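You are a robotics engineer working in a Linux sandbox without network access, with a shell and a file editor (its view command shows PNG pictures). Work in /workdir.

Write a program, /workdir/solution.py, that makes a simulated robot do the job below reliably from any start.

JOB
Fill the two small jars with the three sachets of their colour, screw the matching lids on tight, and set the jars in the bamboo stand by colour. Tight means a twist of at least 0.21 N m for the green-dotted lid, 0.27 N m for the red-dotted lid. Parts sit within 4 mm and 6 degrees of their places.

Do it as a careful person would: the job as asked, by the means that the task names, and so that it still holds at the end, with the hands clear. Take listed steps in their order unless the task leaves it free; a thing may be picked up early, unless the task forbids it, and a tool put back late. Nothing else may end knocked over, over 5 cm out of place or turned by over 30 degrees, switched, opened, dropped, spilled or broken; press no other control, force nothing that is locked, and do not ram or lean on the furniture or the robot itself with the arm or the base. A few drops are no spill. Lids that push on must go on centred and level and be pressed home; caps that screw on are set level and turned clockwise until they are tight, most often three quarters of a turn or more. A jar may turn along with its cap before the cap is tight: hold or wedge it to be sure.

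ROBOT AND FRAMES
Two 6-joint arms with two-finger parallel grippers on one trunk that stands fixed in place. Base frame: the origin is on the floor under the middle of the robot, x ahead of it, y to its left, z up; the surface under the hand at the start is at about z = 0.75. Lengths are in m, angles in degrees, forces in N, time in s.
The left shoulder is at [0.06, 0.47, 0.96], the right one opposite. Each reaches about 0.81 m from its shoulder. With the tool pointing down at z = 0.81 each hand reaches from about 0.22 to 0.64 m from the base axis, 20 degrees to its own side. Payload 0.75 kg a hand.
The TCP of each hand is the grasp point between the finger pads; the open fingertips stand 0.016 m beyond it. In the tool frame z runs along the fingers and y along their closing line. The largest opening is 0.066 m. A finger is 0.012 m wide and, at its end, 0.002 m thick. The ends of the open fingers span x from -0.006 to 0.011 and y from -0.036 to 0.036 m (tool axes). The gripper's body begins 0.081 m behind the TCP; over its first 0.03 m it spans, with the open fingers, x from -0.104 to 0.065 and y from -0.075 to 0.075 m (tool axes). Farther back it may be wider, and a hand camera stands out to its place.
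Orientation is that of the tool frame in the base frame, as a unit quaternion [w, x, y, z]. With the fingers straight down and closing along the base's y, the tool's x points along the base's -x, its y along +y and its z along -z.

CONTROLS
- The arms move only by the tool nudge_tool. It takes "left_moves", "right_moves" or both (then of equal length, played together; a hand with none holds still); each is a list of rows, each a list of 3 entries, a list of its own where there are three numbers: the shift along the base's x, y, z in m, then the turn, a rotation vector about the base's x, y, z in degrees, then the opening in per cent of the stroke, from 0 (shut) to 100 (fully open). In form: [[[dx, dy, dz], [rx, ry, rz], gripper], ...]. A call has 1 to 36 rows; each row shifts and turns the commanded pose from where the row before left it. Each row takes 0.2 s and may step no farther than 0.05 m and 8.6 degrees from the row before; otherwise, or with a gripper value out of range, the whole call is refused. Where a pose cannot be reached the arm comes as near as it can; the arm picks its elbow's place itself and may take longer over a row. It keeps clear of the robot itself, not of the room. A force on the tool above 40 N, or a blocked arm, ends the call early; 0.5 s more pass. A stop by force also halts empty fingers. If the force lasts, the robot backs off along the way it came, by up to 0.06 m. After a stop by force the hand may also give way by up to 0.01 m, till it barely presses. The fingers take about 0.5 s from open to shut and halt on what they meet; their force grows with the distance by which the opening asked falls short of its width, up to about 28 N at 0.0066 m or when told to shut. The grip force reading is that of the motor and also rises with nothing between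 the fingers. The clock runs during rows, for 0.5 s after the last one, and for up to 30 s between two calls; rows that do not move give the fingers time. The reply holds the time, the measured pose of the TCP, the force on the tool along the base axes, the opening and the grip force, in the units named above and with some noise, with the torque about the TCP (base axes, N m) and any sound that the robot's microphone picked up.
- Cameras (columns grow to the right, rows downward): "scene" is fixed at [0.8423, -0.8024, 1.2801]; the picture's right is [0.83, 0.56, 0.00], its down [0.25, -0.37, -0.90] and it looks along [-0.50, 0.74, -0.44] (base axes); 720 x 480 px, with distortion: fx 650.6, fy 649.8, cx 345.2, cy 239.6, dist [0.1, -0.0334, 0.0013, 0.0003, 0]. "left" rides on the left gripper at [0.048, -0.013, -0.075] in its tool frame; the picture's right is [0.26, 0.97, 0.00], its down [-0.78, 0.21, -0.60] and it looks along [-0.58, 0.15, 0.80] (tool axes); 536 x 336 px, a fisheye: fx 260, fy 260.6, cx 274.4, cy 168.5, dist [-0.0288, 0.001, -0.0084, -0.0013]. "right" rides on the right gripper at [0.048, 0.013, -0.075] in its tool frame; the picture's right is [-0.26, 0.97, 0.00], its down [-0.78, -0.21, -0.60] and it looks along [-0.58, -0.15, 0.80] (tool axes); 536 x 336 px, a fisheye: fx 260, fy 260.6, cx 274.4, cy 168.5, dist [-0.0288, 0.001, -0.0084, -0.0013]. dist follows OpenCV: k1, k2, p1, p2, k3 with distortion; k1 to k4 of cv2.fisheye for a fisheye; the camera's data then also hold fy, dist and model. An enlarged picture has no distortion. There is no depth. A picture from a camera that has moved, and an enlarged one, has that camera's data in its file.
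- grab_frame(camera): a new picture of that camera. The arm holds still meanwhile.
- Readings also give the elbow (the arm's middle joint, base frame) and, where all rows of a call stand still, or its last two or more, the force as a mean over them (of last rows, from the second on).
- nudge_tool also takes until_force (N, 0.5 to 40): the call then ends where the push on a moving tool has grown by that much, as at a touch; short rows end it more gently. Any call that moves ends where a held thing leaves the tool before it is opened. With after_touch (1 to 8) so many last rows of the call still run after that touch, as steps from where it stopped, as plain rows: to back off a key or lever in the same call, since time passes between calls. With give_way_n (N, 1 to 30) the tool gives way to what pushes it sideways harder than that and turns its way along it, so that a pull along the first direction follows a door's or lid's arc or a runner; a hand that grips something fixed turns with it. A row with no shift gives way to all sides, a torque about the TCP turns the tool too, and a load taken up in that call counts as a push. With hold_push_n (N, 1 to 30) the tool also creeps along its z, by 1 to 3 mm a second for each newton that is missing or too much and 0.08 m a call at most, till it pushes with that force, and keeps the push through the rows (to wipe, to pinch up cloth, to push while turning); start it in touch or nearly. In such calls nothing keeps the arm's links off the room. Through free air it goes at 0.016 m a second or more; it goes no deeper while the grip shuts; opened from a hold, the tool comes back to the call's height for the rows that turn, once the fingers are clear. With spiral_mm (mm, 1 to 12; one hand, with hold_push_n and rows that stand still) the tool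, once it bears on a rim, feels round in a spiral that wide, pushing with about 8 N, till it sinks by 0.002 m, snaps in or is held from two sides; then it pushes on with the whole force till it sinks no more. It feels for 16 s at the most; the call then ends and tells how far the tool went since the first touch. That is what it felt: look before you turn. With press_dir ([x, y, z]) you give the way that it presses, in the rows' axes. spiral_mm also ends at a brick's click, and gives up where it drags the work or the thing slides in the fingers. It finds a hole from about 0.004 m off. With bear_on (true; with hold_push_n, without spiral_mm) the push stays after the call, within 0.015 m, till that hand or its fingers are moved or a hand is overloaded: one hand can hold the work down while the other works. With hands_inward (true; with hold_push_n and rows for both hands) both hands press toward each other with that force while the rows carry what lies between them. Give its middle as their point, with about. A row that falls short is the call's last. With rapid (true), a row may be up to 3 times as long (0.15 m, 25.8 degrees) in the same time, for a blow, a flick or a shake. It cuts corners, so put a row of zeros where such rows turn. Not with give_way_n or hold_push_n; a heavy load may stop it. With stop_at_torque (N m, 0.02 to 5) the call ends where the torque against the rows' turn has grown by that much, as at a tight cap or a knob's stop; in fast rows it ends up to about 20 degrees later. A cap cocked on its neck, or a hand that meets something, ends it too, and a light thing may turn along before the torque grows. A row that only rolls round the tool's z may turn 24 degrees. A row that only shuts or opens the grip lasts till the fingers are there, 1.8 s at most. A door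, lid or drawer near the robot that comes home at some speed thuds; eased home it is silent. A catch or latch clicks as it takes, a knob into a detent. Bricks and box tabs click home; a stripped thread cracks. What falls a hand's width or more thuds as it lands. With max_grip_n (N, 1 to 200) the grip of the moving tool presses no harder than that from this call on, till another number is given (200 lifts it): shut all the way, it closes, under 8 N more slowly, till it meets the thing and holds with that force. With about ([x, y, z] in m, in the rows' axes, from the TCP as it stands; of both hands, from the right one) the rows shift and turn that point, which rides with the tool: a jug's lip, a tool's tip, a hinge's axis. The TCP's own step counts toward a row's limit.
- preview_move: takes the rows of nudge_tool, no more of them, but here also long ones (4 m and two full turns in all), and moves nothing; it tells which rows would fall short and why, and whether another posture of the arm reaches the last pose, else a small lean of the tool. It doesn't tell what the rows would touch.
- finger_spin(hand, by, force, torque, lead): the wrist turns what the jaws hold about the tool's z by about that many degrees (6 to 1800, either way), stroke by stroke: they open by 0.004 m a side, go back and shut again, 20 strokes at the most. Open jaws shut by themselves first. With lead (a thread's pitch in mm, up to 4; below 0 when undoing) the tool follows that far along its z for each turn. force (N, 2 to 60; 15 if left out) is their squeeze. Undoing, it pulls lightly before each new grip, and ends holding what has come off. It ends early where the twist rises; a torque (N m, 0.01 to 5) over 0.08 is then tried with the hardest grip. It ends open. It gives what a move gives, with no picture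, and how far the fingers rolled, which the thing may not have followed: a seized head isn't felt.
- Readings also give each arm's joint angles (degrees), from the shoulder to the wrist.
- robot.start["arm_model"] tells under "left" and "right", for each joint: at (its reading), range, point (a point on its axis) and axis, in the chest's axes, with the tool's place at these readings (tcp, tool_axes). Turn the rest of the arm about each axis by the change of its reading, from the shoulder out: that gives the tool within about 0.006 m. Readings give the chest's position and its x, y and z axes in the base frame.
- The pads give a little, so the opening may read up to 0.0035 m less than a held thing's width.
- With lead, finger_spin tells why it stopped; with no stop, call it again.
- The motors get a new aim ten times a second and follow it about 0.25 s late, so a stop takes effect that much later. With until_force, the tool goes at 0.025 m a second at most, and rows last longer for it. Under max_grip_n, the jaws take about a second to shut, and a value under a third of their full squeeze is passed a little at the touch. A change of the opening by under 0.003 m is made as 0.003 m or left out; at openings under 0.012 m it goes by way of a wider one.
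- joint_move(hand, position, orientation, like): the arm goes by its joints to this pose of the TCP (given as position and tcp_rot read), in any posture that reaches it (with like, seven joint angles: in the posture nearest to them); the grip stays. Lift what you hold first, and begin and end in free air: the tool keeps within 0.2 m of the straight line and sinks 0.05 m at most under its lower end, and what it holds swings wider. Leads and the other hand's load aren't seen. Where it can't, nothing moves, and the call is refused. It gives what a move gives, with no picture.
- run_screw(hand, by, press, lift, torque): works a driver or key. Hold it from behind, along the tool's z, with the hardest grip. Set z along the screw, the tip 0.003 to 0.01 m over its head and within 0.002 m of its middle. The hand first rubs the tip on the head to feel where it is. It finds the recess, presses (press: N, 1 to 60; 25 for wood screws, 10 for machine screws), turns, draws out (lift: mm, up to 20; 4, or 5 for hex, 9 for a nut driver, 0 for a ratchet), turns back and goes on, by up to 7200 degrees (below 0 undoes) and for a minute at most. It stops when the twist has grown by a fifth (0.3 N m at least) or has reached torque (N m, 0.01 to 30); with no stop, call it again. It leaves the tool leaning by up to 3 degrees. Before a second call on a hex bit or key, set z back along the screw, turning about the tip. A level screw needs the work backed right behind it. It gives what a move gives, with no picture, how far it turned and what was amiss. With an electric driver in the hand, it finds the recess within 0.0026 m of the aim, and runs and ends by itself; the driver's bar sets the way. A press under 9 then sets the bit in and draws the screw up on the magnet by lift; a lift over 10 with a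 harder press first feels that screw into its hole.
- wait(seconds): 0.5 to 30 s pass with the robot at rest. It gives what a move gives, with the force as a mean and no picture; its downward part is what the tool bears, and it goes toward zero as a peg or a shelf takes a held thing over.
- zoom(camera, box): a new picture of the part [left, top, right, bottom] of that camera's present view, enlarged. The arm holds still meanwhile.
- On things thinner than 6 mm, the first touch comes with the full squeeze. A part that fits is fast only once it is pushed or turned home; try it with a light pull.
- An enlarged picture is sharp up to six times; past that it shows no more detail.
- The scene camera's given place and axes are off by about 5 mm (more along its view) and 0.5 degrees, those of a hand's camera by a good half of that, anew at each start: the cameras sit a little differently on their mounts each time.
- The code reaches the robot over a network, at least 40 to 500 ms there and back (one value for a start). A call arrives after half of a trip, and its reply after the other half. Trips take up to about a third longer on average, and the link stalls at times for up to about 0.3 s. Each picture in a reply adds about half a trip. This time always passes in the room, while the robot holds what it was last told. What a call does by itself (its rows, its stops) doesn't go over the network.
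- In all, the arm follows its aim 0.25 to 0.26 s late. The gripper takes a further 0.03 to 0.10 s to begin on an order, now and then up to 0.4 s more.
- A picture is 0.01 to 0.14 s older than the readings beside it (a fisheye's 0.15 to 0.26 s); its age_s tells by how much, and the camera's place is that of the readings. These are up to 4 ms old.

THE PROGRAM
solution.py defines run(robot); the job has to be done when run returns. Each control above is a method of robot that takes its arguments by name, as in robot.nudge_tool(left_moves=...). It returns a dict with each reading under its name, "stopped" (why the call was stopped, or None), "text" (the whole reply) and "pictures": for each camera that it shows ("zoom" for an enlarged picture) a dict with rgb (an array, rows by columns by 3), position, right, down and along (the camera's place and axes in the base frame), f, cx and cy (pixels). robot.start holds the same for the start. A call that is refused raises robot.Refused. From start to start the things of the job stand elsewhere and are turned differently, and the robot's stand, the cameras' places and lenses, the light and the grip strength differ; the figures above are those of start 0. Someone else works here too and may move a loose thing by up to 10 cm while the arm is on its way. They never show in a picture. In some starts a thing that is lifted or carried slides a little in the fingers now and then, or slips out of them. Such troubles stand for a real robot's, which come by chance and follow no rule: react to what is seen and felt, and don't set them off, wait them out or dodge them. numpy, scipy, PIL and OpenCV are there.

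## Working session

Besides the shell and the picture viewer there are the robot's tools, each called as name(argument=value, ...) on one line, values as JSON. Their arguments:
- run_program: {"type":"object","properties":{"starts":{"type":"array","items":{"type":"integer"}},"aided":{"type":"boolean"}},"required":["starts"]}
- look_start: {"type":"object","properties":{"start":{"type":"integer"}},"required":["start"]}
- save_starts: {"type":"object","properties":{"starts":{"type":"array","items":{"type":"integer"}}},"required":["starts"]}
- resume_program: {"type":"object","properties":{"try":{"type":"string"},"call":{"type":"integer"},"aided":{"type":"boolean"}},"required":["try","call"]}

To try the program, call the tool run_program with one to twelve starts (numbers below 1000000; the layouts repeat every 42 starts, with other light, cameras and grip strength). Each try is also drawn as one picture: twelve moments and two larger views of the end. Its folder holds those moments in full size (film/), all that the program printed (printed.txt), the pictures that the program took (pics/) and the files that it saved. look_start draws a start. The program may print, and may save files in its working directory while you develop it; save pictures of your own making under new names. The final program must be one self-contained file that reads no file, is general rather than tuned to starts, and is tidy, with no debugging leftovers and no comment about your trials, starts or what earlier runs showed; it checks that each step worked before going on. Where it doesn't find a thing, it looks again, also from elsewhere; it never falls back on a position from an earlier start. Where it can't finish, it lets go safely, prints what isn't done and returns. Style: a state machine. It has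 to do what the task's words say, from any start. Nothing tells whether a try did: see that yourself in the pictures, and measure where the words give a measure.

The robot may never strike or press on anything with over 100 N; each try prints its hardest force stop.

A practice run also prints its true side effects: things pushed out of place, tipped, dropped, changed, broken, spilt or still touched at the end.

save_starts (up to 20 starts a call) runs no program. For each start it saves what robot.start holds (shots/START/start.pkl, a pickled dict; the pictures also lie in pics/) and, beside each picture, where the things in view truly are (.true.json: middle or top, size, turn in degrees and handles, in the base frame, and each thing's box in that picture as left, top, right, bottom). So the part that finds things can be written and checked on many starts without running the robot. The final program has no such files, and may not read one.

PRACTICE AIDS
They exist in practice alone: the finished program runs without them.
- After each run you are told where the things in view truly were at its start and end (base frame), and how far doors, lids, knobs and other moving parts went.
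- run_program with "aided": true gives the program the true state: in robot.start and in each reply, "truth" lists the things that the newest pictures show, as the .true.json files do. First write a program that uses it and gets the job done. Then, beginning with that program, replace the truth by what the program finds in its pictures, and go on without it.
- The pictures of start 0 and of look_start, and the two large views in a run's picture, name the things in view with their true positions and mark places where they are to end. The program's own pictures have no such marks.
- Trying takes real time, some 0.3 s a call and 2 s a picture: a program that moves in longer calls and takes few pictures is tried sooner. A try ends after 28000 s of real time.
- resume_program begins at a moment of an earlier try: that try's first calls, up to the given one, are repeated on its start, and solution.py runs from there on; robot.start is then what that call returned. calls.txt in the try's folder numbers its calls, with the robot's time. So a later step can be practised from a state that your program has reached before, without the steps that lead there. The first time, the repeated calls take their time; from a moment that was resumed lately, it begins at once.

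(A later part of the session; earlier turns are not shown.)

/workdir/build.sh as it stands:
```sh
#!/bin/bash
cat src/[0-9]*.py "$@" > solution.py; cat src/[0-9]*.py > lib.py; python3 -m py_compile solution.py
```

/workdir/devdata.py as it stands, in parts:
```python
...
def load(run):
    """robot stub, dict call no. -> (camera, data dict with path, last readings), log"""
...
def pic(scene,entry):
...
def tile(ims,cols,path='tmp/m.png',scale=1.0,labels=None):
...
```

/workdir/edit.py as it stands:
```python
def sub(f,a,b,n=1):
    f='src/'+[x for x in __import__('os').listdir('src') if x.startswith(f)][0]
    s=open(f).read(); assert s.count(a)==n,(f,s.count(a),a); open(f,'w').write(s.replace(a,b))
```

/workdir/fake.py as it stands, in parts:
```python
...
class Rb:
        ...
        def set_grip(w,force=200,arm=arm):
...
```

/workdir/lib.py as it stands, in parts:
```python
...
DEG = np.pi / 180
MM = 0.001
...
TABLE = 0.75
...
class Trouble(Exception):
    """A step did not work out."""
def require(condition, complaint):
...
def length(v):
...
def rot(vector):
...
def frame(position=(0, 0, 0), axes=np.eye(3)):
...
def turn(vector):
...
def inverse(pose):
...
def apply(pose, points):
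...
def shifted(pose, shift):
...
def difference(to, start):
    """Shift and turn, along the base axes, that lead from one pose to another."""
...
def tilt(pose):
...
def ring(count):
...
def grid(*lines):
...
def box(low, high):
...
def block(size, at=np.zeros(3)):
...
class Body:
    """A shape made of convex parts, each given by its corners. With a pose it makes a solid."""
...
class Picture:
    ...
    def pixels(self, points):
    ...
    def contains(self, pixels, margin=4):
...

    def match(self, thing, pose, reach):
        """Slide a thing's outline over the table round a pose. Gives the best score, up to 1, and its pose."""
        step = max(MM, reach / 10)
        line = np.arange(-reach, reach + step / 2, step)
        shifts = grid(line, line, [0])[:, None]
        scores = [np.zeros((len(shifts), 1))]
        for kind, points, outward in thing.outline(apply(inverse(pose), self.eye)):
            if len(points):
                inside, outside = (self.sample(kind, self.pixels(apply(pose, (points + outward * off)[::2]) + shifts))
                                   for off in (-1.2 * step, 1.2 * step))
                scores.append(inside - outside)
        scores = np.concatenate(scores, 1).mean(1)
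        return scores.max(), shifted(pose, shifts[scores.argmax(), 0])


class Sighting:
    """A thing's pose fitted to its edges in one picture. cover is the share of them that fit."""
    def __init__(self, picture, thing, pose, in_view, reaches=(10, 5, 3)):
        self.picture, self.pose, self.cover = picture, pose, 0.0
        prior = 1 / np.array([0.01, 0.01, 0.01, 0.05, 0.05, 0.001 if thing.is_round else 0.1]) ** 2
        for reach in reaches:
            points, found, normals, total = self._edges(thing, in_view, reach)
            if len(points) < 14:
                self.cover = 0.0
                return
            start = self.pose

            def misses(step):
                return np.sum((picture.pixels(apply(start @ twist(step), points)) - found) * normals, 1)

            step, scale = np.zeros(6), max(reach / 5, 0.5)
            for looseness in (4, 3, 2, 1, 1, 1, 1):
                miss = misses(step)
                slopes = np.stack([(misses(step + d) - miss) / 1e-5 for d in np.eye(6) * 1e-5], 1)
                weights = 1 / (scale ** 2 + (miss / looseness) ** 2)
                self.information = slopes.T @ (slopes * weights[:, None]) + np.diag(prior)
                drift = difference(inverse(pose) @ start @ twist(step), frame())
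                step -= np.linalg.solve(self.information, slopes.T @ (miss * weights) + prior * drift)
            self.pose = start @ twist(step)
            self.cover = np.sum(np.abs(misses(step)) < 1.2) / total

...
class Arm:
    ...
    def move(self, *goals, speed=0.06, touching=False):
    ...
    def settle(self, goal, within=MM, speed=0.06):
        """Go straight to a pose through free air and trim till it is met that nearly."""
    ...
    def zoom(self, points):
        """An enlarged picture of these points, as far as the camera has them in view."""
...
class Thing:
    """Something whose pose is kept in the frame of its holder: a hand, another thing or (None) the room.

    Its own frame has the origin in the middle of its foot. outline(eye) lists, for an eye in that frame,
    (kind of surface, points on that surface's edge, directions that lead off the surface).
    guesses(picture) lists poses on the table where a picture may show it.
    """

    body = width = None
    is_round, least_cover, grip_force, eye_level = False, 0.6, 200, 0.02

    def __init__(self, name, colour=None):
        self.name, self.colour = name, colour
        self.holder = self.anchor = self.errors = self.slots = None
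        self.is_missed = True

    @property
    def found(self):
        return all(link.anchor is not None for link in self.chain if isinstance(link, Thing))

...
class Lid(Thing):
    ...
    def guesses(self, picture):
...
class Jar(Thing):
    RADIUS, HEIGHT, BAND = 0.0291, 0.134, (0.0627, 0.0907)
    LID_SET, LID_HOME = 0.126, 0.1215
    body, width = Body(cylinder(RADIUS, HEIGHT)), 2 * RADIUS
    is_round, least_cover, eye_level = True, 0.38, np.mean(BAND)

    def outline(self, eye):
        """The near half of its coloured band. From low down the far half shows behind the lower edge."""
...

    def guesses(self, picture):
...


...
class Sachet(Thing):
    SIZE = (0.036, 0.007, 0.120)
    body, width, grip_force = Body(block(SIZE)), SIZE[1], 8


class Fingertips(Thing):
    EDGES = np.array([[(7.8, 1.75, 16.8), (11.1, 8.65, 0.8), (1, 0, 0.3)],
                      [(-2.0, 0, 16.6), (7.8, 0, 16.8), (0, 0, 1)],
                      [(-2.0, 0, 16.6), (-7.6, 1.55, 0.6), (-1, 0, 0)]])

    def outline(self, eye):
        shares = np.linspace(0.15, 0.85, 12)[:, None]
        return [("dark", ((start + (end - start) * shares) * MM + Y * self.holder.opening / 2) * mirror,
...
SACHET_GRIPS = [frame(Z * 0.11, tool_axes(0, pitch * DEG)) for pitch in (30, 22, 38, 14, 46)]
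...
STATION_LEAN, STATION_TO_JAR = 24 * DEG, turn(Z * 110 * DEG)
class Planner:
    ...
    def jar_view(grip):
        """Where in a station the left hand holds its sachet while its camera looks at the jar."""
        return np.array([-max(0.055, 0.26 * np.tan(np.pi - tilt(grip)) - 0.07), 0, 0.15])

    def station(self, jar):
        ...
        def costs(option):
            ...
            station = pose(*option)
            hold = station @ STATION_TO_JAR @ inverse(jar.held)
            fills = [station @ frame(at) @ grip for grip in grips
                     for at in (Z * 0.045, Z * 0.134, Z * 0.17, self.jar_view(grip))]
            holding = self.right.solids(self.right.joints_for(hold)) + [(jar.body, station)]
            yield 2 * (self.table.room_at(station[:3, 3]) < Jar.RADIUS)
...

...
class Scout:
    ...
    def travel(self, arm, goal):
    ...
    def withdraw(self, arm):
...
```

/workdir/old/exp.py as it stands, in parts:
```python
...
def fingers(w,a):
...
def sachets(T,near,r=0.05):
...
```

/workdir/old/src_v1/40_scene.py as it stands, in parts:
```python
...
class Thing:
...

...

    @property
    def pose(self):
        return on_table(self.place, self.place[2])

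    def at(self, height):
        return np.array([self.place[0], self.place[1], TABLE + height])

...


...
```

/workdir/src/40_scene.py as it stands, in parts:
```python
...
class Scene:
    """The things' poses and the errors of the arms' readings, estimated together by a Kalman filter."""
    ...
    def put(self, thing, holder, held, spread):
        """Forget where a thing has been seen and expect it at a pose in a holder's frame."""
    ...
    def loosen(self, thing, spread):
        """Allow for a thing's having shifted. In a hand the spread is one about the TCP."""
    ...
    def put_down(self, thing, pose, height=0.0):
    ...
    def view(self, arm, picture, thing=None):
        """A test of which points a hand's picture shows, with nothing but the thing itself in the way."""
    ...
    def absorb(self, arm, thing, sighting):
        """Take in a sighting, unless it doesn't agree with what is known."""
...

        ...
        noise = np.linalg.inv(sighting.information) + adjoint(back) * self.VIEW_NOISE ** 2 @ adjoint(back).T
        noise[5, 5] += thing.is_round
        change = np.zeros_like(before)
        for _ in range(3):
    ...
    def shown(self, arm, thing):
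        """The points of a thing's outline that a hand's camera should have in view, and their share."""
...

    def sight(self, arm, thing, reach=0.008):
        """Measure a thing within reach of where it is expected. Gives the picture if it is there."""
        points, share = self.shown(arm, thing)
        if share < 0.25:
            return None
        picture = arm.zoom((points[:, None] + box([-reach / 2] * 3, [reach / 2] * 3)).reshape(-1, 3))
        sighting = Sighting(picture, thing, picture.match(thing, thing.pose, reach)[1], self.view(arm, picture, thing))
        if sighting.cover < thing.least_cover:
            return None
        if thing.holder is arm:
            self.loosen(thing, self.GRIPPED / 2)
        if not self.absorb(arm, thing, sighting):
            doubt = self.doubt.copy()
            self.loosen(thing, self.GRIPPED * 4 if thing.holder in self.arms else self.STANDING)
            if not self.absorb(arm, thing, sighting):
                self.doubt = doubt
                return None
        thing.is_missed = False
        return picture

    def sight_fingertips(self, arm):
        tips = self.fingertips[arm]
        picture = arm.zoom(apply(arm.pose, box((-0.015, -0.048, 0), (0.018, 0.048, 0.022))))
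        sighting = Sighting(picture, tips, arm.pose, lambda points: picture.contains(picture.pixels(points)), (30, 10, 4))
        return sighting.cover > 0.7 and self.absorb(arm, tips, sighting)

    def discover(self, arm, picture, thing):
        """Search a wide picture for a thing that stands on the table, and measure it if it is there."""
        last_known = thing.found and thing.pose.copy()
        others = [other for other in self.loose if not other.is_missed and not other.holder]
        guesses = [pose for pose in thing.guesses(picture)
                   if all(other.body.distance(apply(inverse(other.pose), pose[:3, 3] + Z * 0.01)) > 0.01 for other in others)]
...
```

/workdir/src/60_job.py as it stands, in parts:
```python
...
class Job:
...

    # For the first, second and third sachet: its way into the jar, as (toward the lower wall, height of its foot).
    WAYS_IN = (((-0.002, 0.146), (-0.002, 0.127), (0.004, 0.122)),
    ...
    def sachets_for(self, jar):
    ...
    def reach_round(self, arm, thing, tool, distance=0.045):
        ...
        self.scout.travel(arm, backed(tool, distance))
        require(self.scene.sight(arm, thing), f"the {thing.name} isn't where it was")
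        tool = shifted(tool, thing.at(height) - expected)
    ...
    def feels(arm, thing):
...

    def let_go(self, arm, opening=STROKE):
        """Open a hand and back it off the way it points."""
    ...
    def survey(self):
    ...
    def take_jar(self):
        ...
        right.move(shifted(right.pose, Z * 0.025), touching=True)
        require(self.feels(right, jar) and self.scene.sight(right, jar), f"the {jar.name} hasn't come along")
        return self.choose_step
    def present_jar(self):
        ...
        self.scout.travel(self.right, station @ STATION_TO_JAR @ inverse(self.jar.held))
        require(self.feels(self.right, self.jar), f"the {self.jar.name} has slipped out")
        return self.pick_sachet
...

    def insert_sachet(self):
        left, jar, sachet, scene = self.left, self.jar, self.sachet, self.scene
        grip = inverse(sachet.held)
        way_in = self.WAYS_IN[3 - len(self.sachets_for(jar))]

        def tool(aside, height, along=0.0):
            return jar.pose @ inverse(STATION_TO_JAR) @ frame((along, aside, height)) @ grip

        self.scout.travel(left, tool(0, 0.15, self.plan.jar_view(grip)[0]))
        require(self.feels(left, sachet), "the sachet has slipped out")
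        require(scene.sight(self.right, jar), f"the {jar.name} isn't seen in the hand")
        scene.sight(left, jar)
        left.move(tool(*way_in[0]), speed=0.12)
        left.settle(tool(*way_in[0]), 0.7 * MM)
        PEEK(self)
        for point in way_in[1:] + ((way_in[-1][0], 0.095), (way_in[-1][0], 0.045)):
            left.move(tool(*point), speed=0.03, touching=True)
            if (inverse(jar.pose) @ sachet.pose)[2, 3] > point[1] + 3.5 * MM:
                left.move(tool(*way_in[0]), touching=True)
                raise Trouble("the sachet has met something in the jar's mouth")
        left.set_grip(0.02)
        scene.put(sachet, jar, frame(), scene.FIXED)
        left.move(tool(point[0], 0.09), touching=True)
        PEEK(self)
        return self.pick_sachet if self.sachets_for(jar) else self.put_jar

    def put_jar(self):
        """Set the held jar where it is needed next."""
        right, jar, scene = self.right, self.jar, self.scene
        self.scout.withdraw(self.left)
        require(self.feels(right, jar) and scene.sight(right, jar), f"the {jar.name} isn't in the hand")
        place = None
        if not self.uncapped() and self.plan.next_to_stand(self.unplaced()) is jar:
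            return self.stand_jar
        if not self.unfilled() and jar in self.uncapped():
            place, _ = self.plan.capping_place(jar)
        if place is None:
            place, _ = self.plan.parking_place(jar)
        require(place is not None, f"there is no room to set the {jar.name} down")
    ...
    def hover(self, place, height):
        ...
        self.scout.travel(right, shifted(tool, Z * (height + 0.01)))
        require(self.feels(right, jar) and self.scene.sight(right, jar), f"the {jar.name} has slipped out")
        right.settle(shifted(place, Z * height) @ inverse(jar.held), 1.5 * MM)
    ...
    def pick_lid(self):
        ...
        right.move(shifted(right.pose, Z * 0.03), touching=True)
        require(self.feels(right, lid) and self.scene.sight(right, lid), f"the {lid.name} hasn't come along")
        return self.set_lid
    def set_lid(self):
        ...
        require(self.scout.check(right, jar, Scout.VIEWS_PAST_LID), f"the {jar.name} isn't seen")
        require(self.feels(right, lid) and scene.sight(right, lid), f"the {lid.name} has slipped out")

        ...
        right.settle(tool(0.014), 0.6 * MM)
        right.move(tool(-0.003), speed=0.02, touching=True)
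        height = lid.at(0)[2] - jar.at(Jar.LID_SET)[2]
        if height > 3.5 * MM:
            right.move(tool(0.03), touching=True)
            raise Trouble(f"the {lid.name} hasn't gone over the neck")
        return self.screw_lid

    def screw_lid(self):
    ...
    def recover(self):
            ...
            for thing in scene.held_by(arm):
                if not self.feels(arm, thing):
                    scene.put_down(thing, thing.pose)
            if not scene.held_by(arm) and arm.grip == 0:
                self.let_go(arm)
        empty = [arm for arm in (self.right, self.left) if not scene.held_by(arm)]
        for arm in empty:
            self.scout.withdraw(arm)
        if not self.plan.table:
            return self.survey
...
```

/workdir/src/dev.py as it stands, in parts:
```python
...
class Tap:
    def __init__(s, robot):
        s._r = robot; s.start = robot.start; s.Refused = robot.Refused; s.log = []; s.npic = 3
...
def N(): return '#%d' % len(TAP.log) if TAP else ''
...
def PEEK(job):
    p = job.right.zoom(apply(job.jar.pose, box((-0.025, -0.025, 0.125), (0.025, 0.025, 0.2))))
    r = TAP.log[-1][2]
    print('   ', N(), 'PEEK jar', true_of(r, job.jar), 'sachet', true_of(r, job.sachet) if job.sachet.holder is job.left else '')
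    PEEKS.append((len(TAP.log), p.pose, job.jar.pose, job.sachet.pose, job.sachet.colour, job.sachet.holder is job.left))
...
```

```bash
cd /workdir && python3 - <<'E'
from edit import sub
sub('10','''    def match(self, thing, pose, reach):
        """Slide a thing's outline over the table round a pose. Gives the best score, up to 1, and its pose."""
        step = max(MM, reach / 10)
        line = np.arange(-reach, reach + step / 2, step)
        shifts = grid(line, line, [0])[:, None]
''','''    def match(self, thing, pose, reach, plane=(X, Y)):
        """Slide a thing's outline in a plane round a pose. Gives the best score, up to 1, and its pose."""
        step = max(MM, reach / 10)
        line = np.arange(-reach, reach + step / 2, step)
        shifts = (grid(line, line) @ np.array(plane))[:, None]
''')
sub('10','''        prior = 1 / np.array([0.01, 0.01, 0.01, 0.05, 0.05, 0.001 if thing.is_round else 0.1]) ** 2
''','''        prior = 1 / np.where(thing.unseen, 1e-4, [0.01, 0.01, 0.01, 0.05, 0.05, 0.1]) ** 2
''')
sub('10','max(reach / 5, 0.5)','max(reach / 5, 0.4 * thing.roughness)')
sub('10','np.abs(misses(step)) < 1.2)','np.abs(misses(step)) < thing.roughness)')
sub('30','''    guesses(picture) lists poses on the table where a picture may show it.
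''','''    guesses(picture) lists poses on the table where a picture may show it. roughness is how many pixels its
    edges stray from the outline, and unseen marks the shifts and turns that its outline doesn't tell.
''')
sub('30','''    body = width = None
    is_round, least_cover, grip_force, eye_level = False, 0.6, 200, 0.02
''','''    body = width = None
    is_round, grip_force, eye_level = False, 200, 0.02
    least_cover, roughness = 0.6, 1.2
''')
sub('30','''    @property
    def found(self):''','''    @property
    def unseen(self):
        return 0, 0, 0, 0, 0, self.is_round

    @property
    def found(self):''')
sub('30','True, 0.38, np.mean(BAND)','True, 0.4, np.mean(BAND)')
sub('30','''    body, width, grip_force = Body(block(SIZE)), SIZE[1], 8
''','''    body, width, grip_force = Body(block(SIZE)), SIZE[1], 8
    least_cover, roughness, unseen = 0.55, 3.0, (0, 1, 0, 1, 0, 1)

    def outline(self, eye):
        """Its long edges below the fingers, and the line where its colour begins."""
        heights = np.linspace(0.015, 0.085, 20)
        edge = np.outer(np.interp(heights, (0.015, 0.033), (0.0172, 0.0164)), X) + np.outer(heights, Z)
        foot = np.outer(np.linspace(-0.014, 0.014, 20), X) + Z * 0.0127
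        return [(self.colour, np.concatenate([edge, edge * (-1, 1, 1), foot]), np.repeat([X, -X, -Z], 20, axis=0))]
''')
sub('40','''        noise[5, 5] += thing.is_round
''','''        noise += np.diag(thing.unseen)
''')
s=open('src/40_scene.py').read()
a=s.index('    def sight(self'); b=s.index('    def sight_fingertips')
s=s[:a]+'''    def sight(self, arm, thing, reach=0.008):
        """Measure a thing within reach of where it is expected. Tells whether it is there."""
        points, share = self.shown(arm, thing)
        if share < 0.25:
            return False
        picture = arm.zoom((points[:, None] + box([-reach / 2] * 3, [reach / 2] * 3)).reshape(-1, 3))
        poses, plane, in_hand = [thing.pose], (X, Y), thing.holder in self.arms
        if in_hand:
            hand = thing.holder.pose
            poses = [hand @ turn(Y * swivel * 3 * reach) @ thing.held for swivel in range(-3, 4)]
            plane = hand[:3, 0], hand[:3, 2]
        _, pose = max((picture.match(thing, pose, reach, plane) for pose in poses), key=lambda match: match[0])
        sighting = Sighting(picture, thing, picture.match(thing, pose, 4 * MM, plane)[1], self.view(arm, picture, thing))
        if sighting.cover < thing.least_cover:
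            return False
        if not self.absorb(arm, thing, sighting):
            doubt = self.doubt.copy()
            self.loosen(thing, self.GRIPPED * 6 if in_hand else self.STANDING)
            if not self.absorb(arm, thing, sighting):
                self.doubt = doubt
                return False
        thing.is_missed = False
        return True

    def track(self, arm, thing):
        """Measure a thing that may have shifted a little, on the table or in the fingers."""
        if thing.holder in self.arms:
            self.loosen(thing, self.GRIPPED / 2)
        return self.sight(arm, thing) or self.sight(arm, thing, 0.035)

'''+s[b:]
open('src/40_scene.py','w').write(s)

s=open('src/60_job.py').read()
a=s.index('    # For the first, second'); b=s.index('    def __init__')
s=s[:a]+'''    # How far toward the jar's lower wall the first, second and third sachet go, in its mouth and farther down.
    STACKING = ((-0.001, 0.004), (-0.003, 0.001), (-0.0065, -0.007))

    # A sachet goes in corner first. Its way, as (shift along its width, height of its foot, lean in degrees):
    WAY_IN = ((0.003, 0.137, -15), (-0.003, 0.131, -15), (-0.002, 0.124, -12), (0, 0.110, 0))

'''+s[b:]
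a=s.index('    def insert_sachet'); b=s.index('    def put_jar')
s=s[:a]+'''    def insert_sachet(self):
        left, right, jar, sachet, scene = self.left, self.right, self.jar, self.sachet, self.scene
        in_mouth, farther_down = self.STACKING[3 - len(self.sachets_for(jar))]

        def tool(along, height, lean, aside=in_mouth):
            foot = frame((along, aside, height), rot(Y * lean * DEG))
            return jar.pose @ inverse(STATION_TO_JAR) @ foot @ inverse(sachet.held)

        def lags(height):
            return (inverse(jar.pose) @ sachet.pose)[2, 3] > height + 5 * MM

        self.scout.travel(left, tool(self.plan.jar_view(inverse(sachet.held))[0], 0.165, 0))
        require(self.feels(left, sachet), "the sachet has slipped out")
        self.check_hold(right, jar)
        scene.sight(left, jar)
        for _ in range(3):
            along, _, lean = self.WAY_IN[0]
            left.move(tool(along, 0.168, lean), speed=0.12)
            require(self.feels(left, sachet) and scene.track(right, sachet), "the sachet isn't seen over the jar")
            left.settle(tool(along, 0.15, lean), 1.2 * MM, speed=0.04)
            left.move(*(tool(*point) for point in self.WAY_IN), speed=0.025, touching=True)
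            PEEK(self)
            if not lags(self.WAY_IN[-1][1]):
                left.move(tool(0, 0.095, 0, farther_down), tool(0, 0.045, 0, farther_down), speed=0.04, touching=True)
                if not lags(0.045):
                    break
            left.move(tool(0, 0.16, 0), touching=True)
            self.check_hold(right, jar)
        else:
            raise Trouble("the sachet doesn't go into the jar")
        left.set_grip(0.02)
        clear = tool(0, 0.11, 0, farther_down)
        scene.put(sachet, jar, frame(), scene.FIXED)
        left.move(clear, touching=True)
        PEEK(self)
        return self.pick_sachet if self.sachets_for(jar) else self.put_jar

'''+s[b:]
open('src/60_job.py','w').write(s)
sub('60','''    def let_go(self''','''    def check_hold(self, arm, thing):
        require(self.feels(arm, thing) and self.scene.track(arm, thing), f"the {thing.name} has slipped out")
        require(not isinstance(thing, Jar) or self.sits_well(thing), f"the {thing.name} has slid in the fingers")

    @staticmethod
    def sits_well(jar):
        tool = inverse(jar.held)
        return tool[2, 3] < 0.104 and length(tool[:2, 3]) < 0.014 and tilt(tool) > 86 * DEG

    def let_go(self''')
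sub('60','''        require(self.feels(right, jar) and self.scene.sight(right, jar), f"the {jar.name} hasn't come along")''','''        self.check_hold(right, jar)''')
sub('60','''        require(self.feels(self.right, self.jar), f"the {self.jar.name} has slipped out")''','''        self.check_hold(self.right, self.jar)''')
sub('60','''        require(self.feels(right, jar) and scene.sight(right, jar), f"the {jar.name} isn't in the hand")''','''        require(self.feels(right, jar) and scene.track(right, jar), f"the {jar.name} has slipped out")''')
sub('60','''        require(self.feels(right, jar) and self.scene.sight(right, jar), f"the {jar.name} has slipped out")''','''        require(self.feels(right, jar) and self.scene.track(right, jar), f"the {jar.name} has slipped out")''')
sub('60','''        require(self.feels(right, lid) and self.scene.sight(right, lid), f"the {lid.name} hasn't come along")''','''        self.check_hold(right, lid)''')
sub('60','''        require(self.feels(right, lid) and scene.sight(right, lid), f"the {lid.name} has slipped out")''','''        self.check_hold(right, lid)''',2)
sub('60','''        require(self.scene.sight(arm, thing), f"the {thing.name} isn't where it was")''','''        require(self.scene.track(arm, thing), f"the {thing.name} isn't where it was")''')
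sub('60','''        right.move(tool(-0.003), speed=0.02, touching=True)
        height = lid.at(0)[2] - jar.at(Jar.LID_SET)[2]
        if height > 3.5 * MM:
            right.move(tool(0.03), touching=True)
            raise Trouble(f"the {lid.name} hasn't gone over the neck")
        return self.screw_lid
''','''        for feeler in [Z * 0, *ring(6) * 2.5 * MM]:
            right.move(shifted(tool(-0.002), feeler), speed=0.02, touching=True)
            if lid.at(0)[2] - jar.at(Jar.LID_SET)[2] < 3.5 * MM:
                return self.screw_lid
        right.move(tool(0.03), touching=True)
        raise Trouble(f"the {lid.name} hasn't gone over the neck")
''')
sub('60','''                if not self.feels(arm, thing):
                    scene.put_down(thing, thing.pose)
''','''                if not (self.feels(arm, thing) and (thing is self.sachet or scene.track(arm, thing))):
                    scene.put_down(thing, thing.pose)
                elif thing is self.jar and not self.sits_well(thing):
                    if thing.at(0)[2] > TABLE + 3 * MM:
                        return self.put_jar
                    scene.put_down(thing, thing.pose)
''')
sub('60','''        for arm in empty:
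            self.scout.withdraw(arm)
        if not self.plan.table:''','''        for arm in {self.left, *empty}:
            self.scout.withdraw(arm)
        if not self.plan.table:''')
sub('50','''            fills = [station @ frame(at) @ grip for grip in grips
                     for at in (Z * 0.045, Z * 0.134, Z * 0.17, self.jar_view(grip))]
''','''            fills = [station @ foot @ grip for grip in grips for foot in (
                frame(Z * 0.045), frame(Z * 0.134), frame(Z * 0.17, rot(-Y * 15 * DEG)), frame(self.jar_view(grip)))]
''')
sub('50','- 0.07), 0, 0.15])','- 0.07), 0, 0.165])')
sub('dev','''    p = job.right.zoom(apply(job.jar.pose, box((-0.025, -0.025, 0.125), (0.025, 0.025, 0.2))))
''','''    p = job.right.zoom(apply(job.jar.pose, box((-0.025, -0.025, 0.125), (0.025, 0.025, 0.22))))
''')
sub('dev','''    print('   ', N(), 'PEEK jar\'''','''    if job.sachet.holder is job.left:
        s = Sighting(p, job.sachet, job.sachet.pose, job.scene.view(job.right, p, job.sachet)); d = difference(inverse(job.sachet.pose) @ s.pose, frame())
        print('    inside: cov %.2f share %.2f' % (s.cover, job.scene.shown(job.right, job.sachet)[1]), d[:3] * 1000, d[3:] / DEG)
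    print('   ', N(), 'PEEK jar\'''')
E
./build.sh src/dev.py; OMP_NUM_THREADS=1 python3 fake.py - 0 28
cat > an48.py <<'E'
import sys
from devdata import *
for run in ['019_start0','019_start7','019_start9','019_start5','019_start3']:
    r,pics,log=load('runs/'+run); sc=Scene(r); P=[p for p in pickle.load(open('runs/'+run+'/survey.pkl','rb'))['peeks'] if p[5]]
    for i,cam,jar,sp,col,_ in P:
        a,p=pic(sc,pics[i]); p.pose=cam; th=sc.sachets[0]; th.colour=col
        hand=sp@SACHET_GRIPS[0]; plane=hand[:3,0],hand[:3,2]; out=''
        for reach in (0.008,0.035):
            sco,pose=max((p.match(th,hand@turn(Y*s*3*reach)@inverse(SACHET_GRIPS[0]),reach,plane) for s in range(-3,4)),key=lambda m:m[0])
            s=Sighting(p,th,p.match(th,pose,0.004,plane)[1],lambda x:p.contains(p.pixels(x))); d=difference(inverse(sp)@s.pose,frame())
            out+=' | %.2f %.2f %s %.1f'%(sco,s.cover,d[:3]*1000,d[4]/DEG)
        print(run[-6:],i,out)
E
python3 an48.py
```

```text
0 done takG putG takR putR steR takR putR takG putG steG takR putR staR takG putG staG cpu 16 slowest 2.9 sim 675 {}
28 done takG putG takR putR steR takR putR takG putG steG takG putG staG takR putR staR cpu 37 slowest 8.5 sim 691 {}
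start0 104  | 0.74 0.80 [-1.8 -0.1  1. ] 0.3 | 0.82 0.78 [-1.8 -0.1  0.8] 0.3
start0 129  | 0.77 0.77 [-2.1 -0.1  0.4] 0.6 | 0.79 0.72 [-2.  -0.1 -1.2] 0.5
start0 143  | 0.69 0.80 [-6.3 -0.   0.5] 3.1 | 0.80 0.77 [-6.3 -0.   0.6] 3.1
start0 152  | 0.75 0.82 [-8.7 -0.   0.6] 4.7 | 0.78 0.82 [-8.7 -0.   0.6] 4.7
start0 168  | 0.66 0.85 [-11.3  -0.    1.8] 6.3 | 0.76 0.85 [-11.3  -0.    1.8] 6.3
start0 181  | 0.53 0.90 [-13.    0.    2.6] 7.5 | 0.80 0.90 [-13.    0.    2.6] 7.5
start7 116  | 0.63 0.62 [-2.2 -0.   4.4] 0.6 | 0.78 0.57 [-2.6 -0.  23.7] 1.2
start7 127  | 0.59 0.70 [-4.4 -0.   4.9] 2.1 | 0.74 0.60 [-4.1 -0.  23.5] 2.5
start7 155  | 0.80 0.85 [-5.8 -0.1  0.7] 2.7 | 0.83 0.85 [-5.8 -0.1  0.6] 2.7
start7 172  | 0.60 0.80 [-10.5   0.    3.6] 5.5 | 0.82 0.80 [-10.5   0.    3.6] 5.5
start9 99  | 0.75 0.83 [-2.4 -0.1 -7.3] 0.4 | 0.78 0.85 [-2.4 -0.1 -7.3] 0.4
start5 102  | 0.79 0.92 [-2.4 -0.1 -1.8] 0.4 | 0.77 0.92 [-2.4 -0.1 -1.9] 0.5
start5 128  | 0.73 0.78 [-1.3 -0.1  1.2] 0.5 | 0.80 0.77 [-1.2 -0.1  1.2] 0.4
start5 157  | 0.74 0.67 [-2.  -0.1  0.8] 0.5 | 0.79 0.68 [-1.9 -0.1  0.9] 0.5
start5 168  | 0.64 0.73 [-7.2 -0.   4.9] 3.9 | 0.81 0.72 [-7.2 -0.   4.8] 3.8
start5 184  | 0.66 0.72 [-10.6  -0.    4.5] 6.0 | 0.77 0.78 [-10.7  -0.    4.4] 6.0
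start5 195  | 0.51 0.75 [-12.9  -0.    4.3] 7.0 | 0.80 0.78 [-12.9  -0.    4.3] 7.0
start5 208  | 0.27 0.65 [-21.2  -0.1   8.6] 12.4 | 0.78 0.77 [-20.9  -0.1  11. ] 12.7
start3 112  | 0.69 0.78 [-1.2 -0.1  1.8] 0.9 | 0.81 0.78 [-1.2 -0.1  1.8] 0.9
start3 140  | 0.67 0.67 [-0.6 -0.1  1.3] 0.9 | 0.80 0.63 [-0.6 -0.1  1.3] 0.9
start3 166  | 0.57 0.60 [ 1.1 -0.   1. ] 0.5 | 0.84 0.62 [ 0.7 -0.  16.4] 1.0
start3 216  | 0.68 0.77 [-1.7  0.   1.3] 0.4 | 0.87 0.53 [-0.6  0.   1.2] -2.6
start3 254  | 0.72 0.80 [-2.4  0.   1.4] 0.4 | 0.87 0.53 [-1.3  0.   1.2] -2.6
start3 282  | 0.75 0.77 [-2.   0.   1.8] 0.1 | 0.90 0.55 [-0.9  0.   1.6] -2.9
```

```bash
cd /workdir && python3 - <<'E'
from edit import sub
sub('10','''            else:
                value = (np.log(105)''','''            elif kind == "vivid":
                value = np.maximum(np.ptp([red, green, blue], axis=0) / 0.3 - 1, (np.maximum(red, green) - np.log(220)) / 0.15)
            else:
                value = (np.log(105)''')
sub('30','''        """Its long edges below the fingers, and the line where its colour begins."""''','''        """Its long edges below the fingers, and the line where its glossy print begins above the grey seam."""''')
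sub('30','''        return [(self.colour, np.concatenate([edge, edge * (-1, 1, 1), foot]), np.repeat([X, -X, -Z], 20, axis=0))]
''','''        return [(self.colour, np.concatenate([edge, edge * (-1, 1, 1)]), np.repeat([X, -X], 20, axis=0)),
                ("vivid", foot, np.tile(-Z, (20, 1)))]
''')
sub('40','''        poses, plane, in_hand = [thing.pose], (X, Y), thing.holder in self.arms
        if in_hand:
            hand = thing.holder.pose
            poses = [hand @ turn(Y * swivel * 3 * reach) @ thing.held for swivel in range(-3, 4)]
            plane = hand[:3, 0], hand[:3, 2]
        _, pose = max((picture.match(thing, pose, reach, plane) for pose in poses), key=lambda match: match[0])
        sighting = Sighting(picture, thing, picture.match(thing, pose, 4 * MM, plane)[1], self.view(arm, picture, thing))
''','''        pose = self.rough_fit(picture, thing, self.rough_fit(picture, thing, thing.pose, reach), 5 * MM)
        sighting = Sighting(picture, thing, pose, self.view(arm, picture, thing))
''')
sub('40','''self.GRIPPED * 6 if in_hand else''','''self.GRIPPED * 6 if thing.holder in self.arms else''')
sub('40','''    def sight(self, arm''','''    def rough_fit(self, picture, thing, pose, reach):
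        """The best match for a thing that may have slid over the table, or slid and swivelled between the fingers."""
        if thing.holder not in self.arms:
            return picture.match(thing, pose, reach)[1]
        hand = thing.holder.pose
        poses = [hand @ turn(Y * swivel * 3 * reach) @ inverse(hand) @ pose for swivel in range(-3, 4)]
        return max((picture.match(thing, each, reach, hand[:3, [0, 2]].T) for each in poses), key=lambda match: match[0])[1]

    def sight(self, arm''')
E
./build.sh src/dev.py
cat > an48.py <<'E'
import sys
from devdata import *
for run in ['019_start0','019_start7','019_start9','019_start5','019_start3']:
    r,pics,log=load('runs/'+run); sc=Scene(r); P=[p for p in pickle.load(open('runs/'+run+'/survey.pkl','rb'))['peeks'] if p[5]]
    for i,cam,jar,sp,col,_ in P:
        a,p=pic(sc,pics[i]); p.pose=cam; th=sc.sachets[0]; th.colour=col; out=''
        sc.put(th,sc.arms[0],inverse(sc.arms[0].pose)@sp,sc.FIXED)
        for reach in (0.008,0.035):
            s=Sighting(p,th,sc.rough_fit(p,th,sc.rough_fit(p,th,sp,reach),0.005),lambda x:p.contains(p.pixels(x))); d=difference(inverse(sp)@s.pose,frame())
            out+=' | %.2f %s %.1f'%(s.cover,d[[0,2]]*1000,d[4]/DEG)
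        print(run[-6:],i,out)
E
python3 an48.py | paste - -
```

```text
start0 104  | 0.77 [-1.8  0.5] 0.3 | 0.75 [-1.8  0.7] 0.3	start0 129  | 0.80 [-2.1  0.2] 0.6 | 0.75 [-2.1  0.4] 0.7
start0 143  | 0.80 [-6.4  0.6] 3.2 | 0.77 [-6.4  0.6] 3.2	start0 152  | 0.82 [-8.8  1.1] 4.8 | 0.82 [-8.8  1. ] 4.7
start0 168  | 0.85 [-11.5   2.6] 6.4 | 0.85 [-11.5   2.6] 6.4	start0 181  | 0.88 [-13.2   3.3] 7.6 | 0.88 [-13.3   3.5] 7.7
start7 116  | 0.67 [-2.3  4.3] 0.7 | 0.70 [-2.3  4.5] 0.7	start7 127  | 0.78 [-4.5  4.7] 2.2 | 0.77 [-4.4  4.6] 2.2
start7 155  | 0.83 [-5.8  0.2] 2.7 | 0.85 [-5.8  0.3] 2.7	start7 172  | 0.78 [-10.6   3.3] 5.5 | 0.78 [-10.6   3.2] 5.6
start9 99  | 0.87 [-2.2 -9.5] 0.3 | 0.82 [-2.2 -9.4] 0.3	start5 102  | 0.92 [-2.4 -1.9] 0.5 | 0.90 [-2.4 -1.9] 0.5
start5 128  | 0.77 [-1.2  1.1] 0.4 | 0.72 [-1.2  0.6] 0.4	start5 157  | 0.63 [-2.   0.6] 0.6 | 0.62 [-1.9  0.4] 0.5
start5 168  | 0.77 [-7.3  4.7] 4.0 | 0.77 [-7.3  4.6] 3.9	start5 184  | 0.73 [-10.7   4.9] 6.1 | 0.73 [-10.7   4.6] 6.0
start5 195  | 0.80 [-13.    4.6] 7.1 | 0.73 [-13.    3.8] 7.0	start5 208  | 0.20 [3.2 5.1] 0.7 | 0.83 [-21.1  11.5] 12.9
start3 112  | 0.82 [-1.2  1.1] 0.9 | 0.82 [-1.2  1. ] 0.9	start3 140  | 0.78 [-0.7  0.7] 0.9 | 0.80 [-0.7  0.7] 0.9
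start3 166  | 0.80 [1.  1.3] 0.6 | 0.80 [1.  1.3] 0.6	start3 216  | 0.72 [-1.7  1.1] 0.4 | 0.72 [-1.7  1.1] 0.4
start3 254  | 0.80 [-2.4  1.4] 0.4 | 0.75 [-2.4  1.4] 0.4	start3 282  | 0.77 [-2.   1.7] 0.1 | 0.55 [-0.9  1.6] -2.8
```

```bash
cd /workdir && ls && wc -l src/*.py
```

```text
__pycache__
allfake.sh
an1.py
an10.py
an11.py
an12.py
an13.py
an14.py
an15.py
an16.py
an17.py
an18.py
an19.py
an2.py
an20.py
an21.py
an22.py
an23.py
an24.py
an3.py
an30.py
an31.py
an32.py
an33.py
an34.py
an35.py
an36.py
an37.py
an4.py
an40.py
an41.py
an42.py
an43.py
an44.py
an45.py
an46.py
an47.py
an48.py
an5.py
an6.py
an7.py
an8.py
an9.py
body.py
build.sh
devdata.py
devlib.py
edit.py
fake.py
geo.py
layouts.py
lg.sh
lib.py
mont.py
old
pics
pk.py
plot.py
replay.py
runs
shots
solution.py
src
start0
t1.py
tmp
tools_montage.py
tr.sh
  216 src/00_base.py
  149 src/10_picture.py
  237 src/20_arm.py
  168 src/30_things.py
  184 src/40_scene.py
   50 src/45_table.py
  254 src/50_plans.py
   77 src/55_scout.py
  368 src/60_job.py
  109 src/dev.py
 1812 total
```

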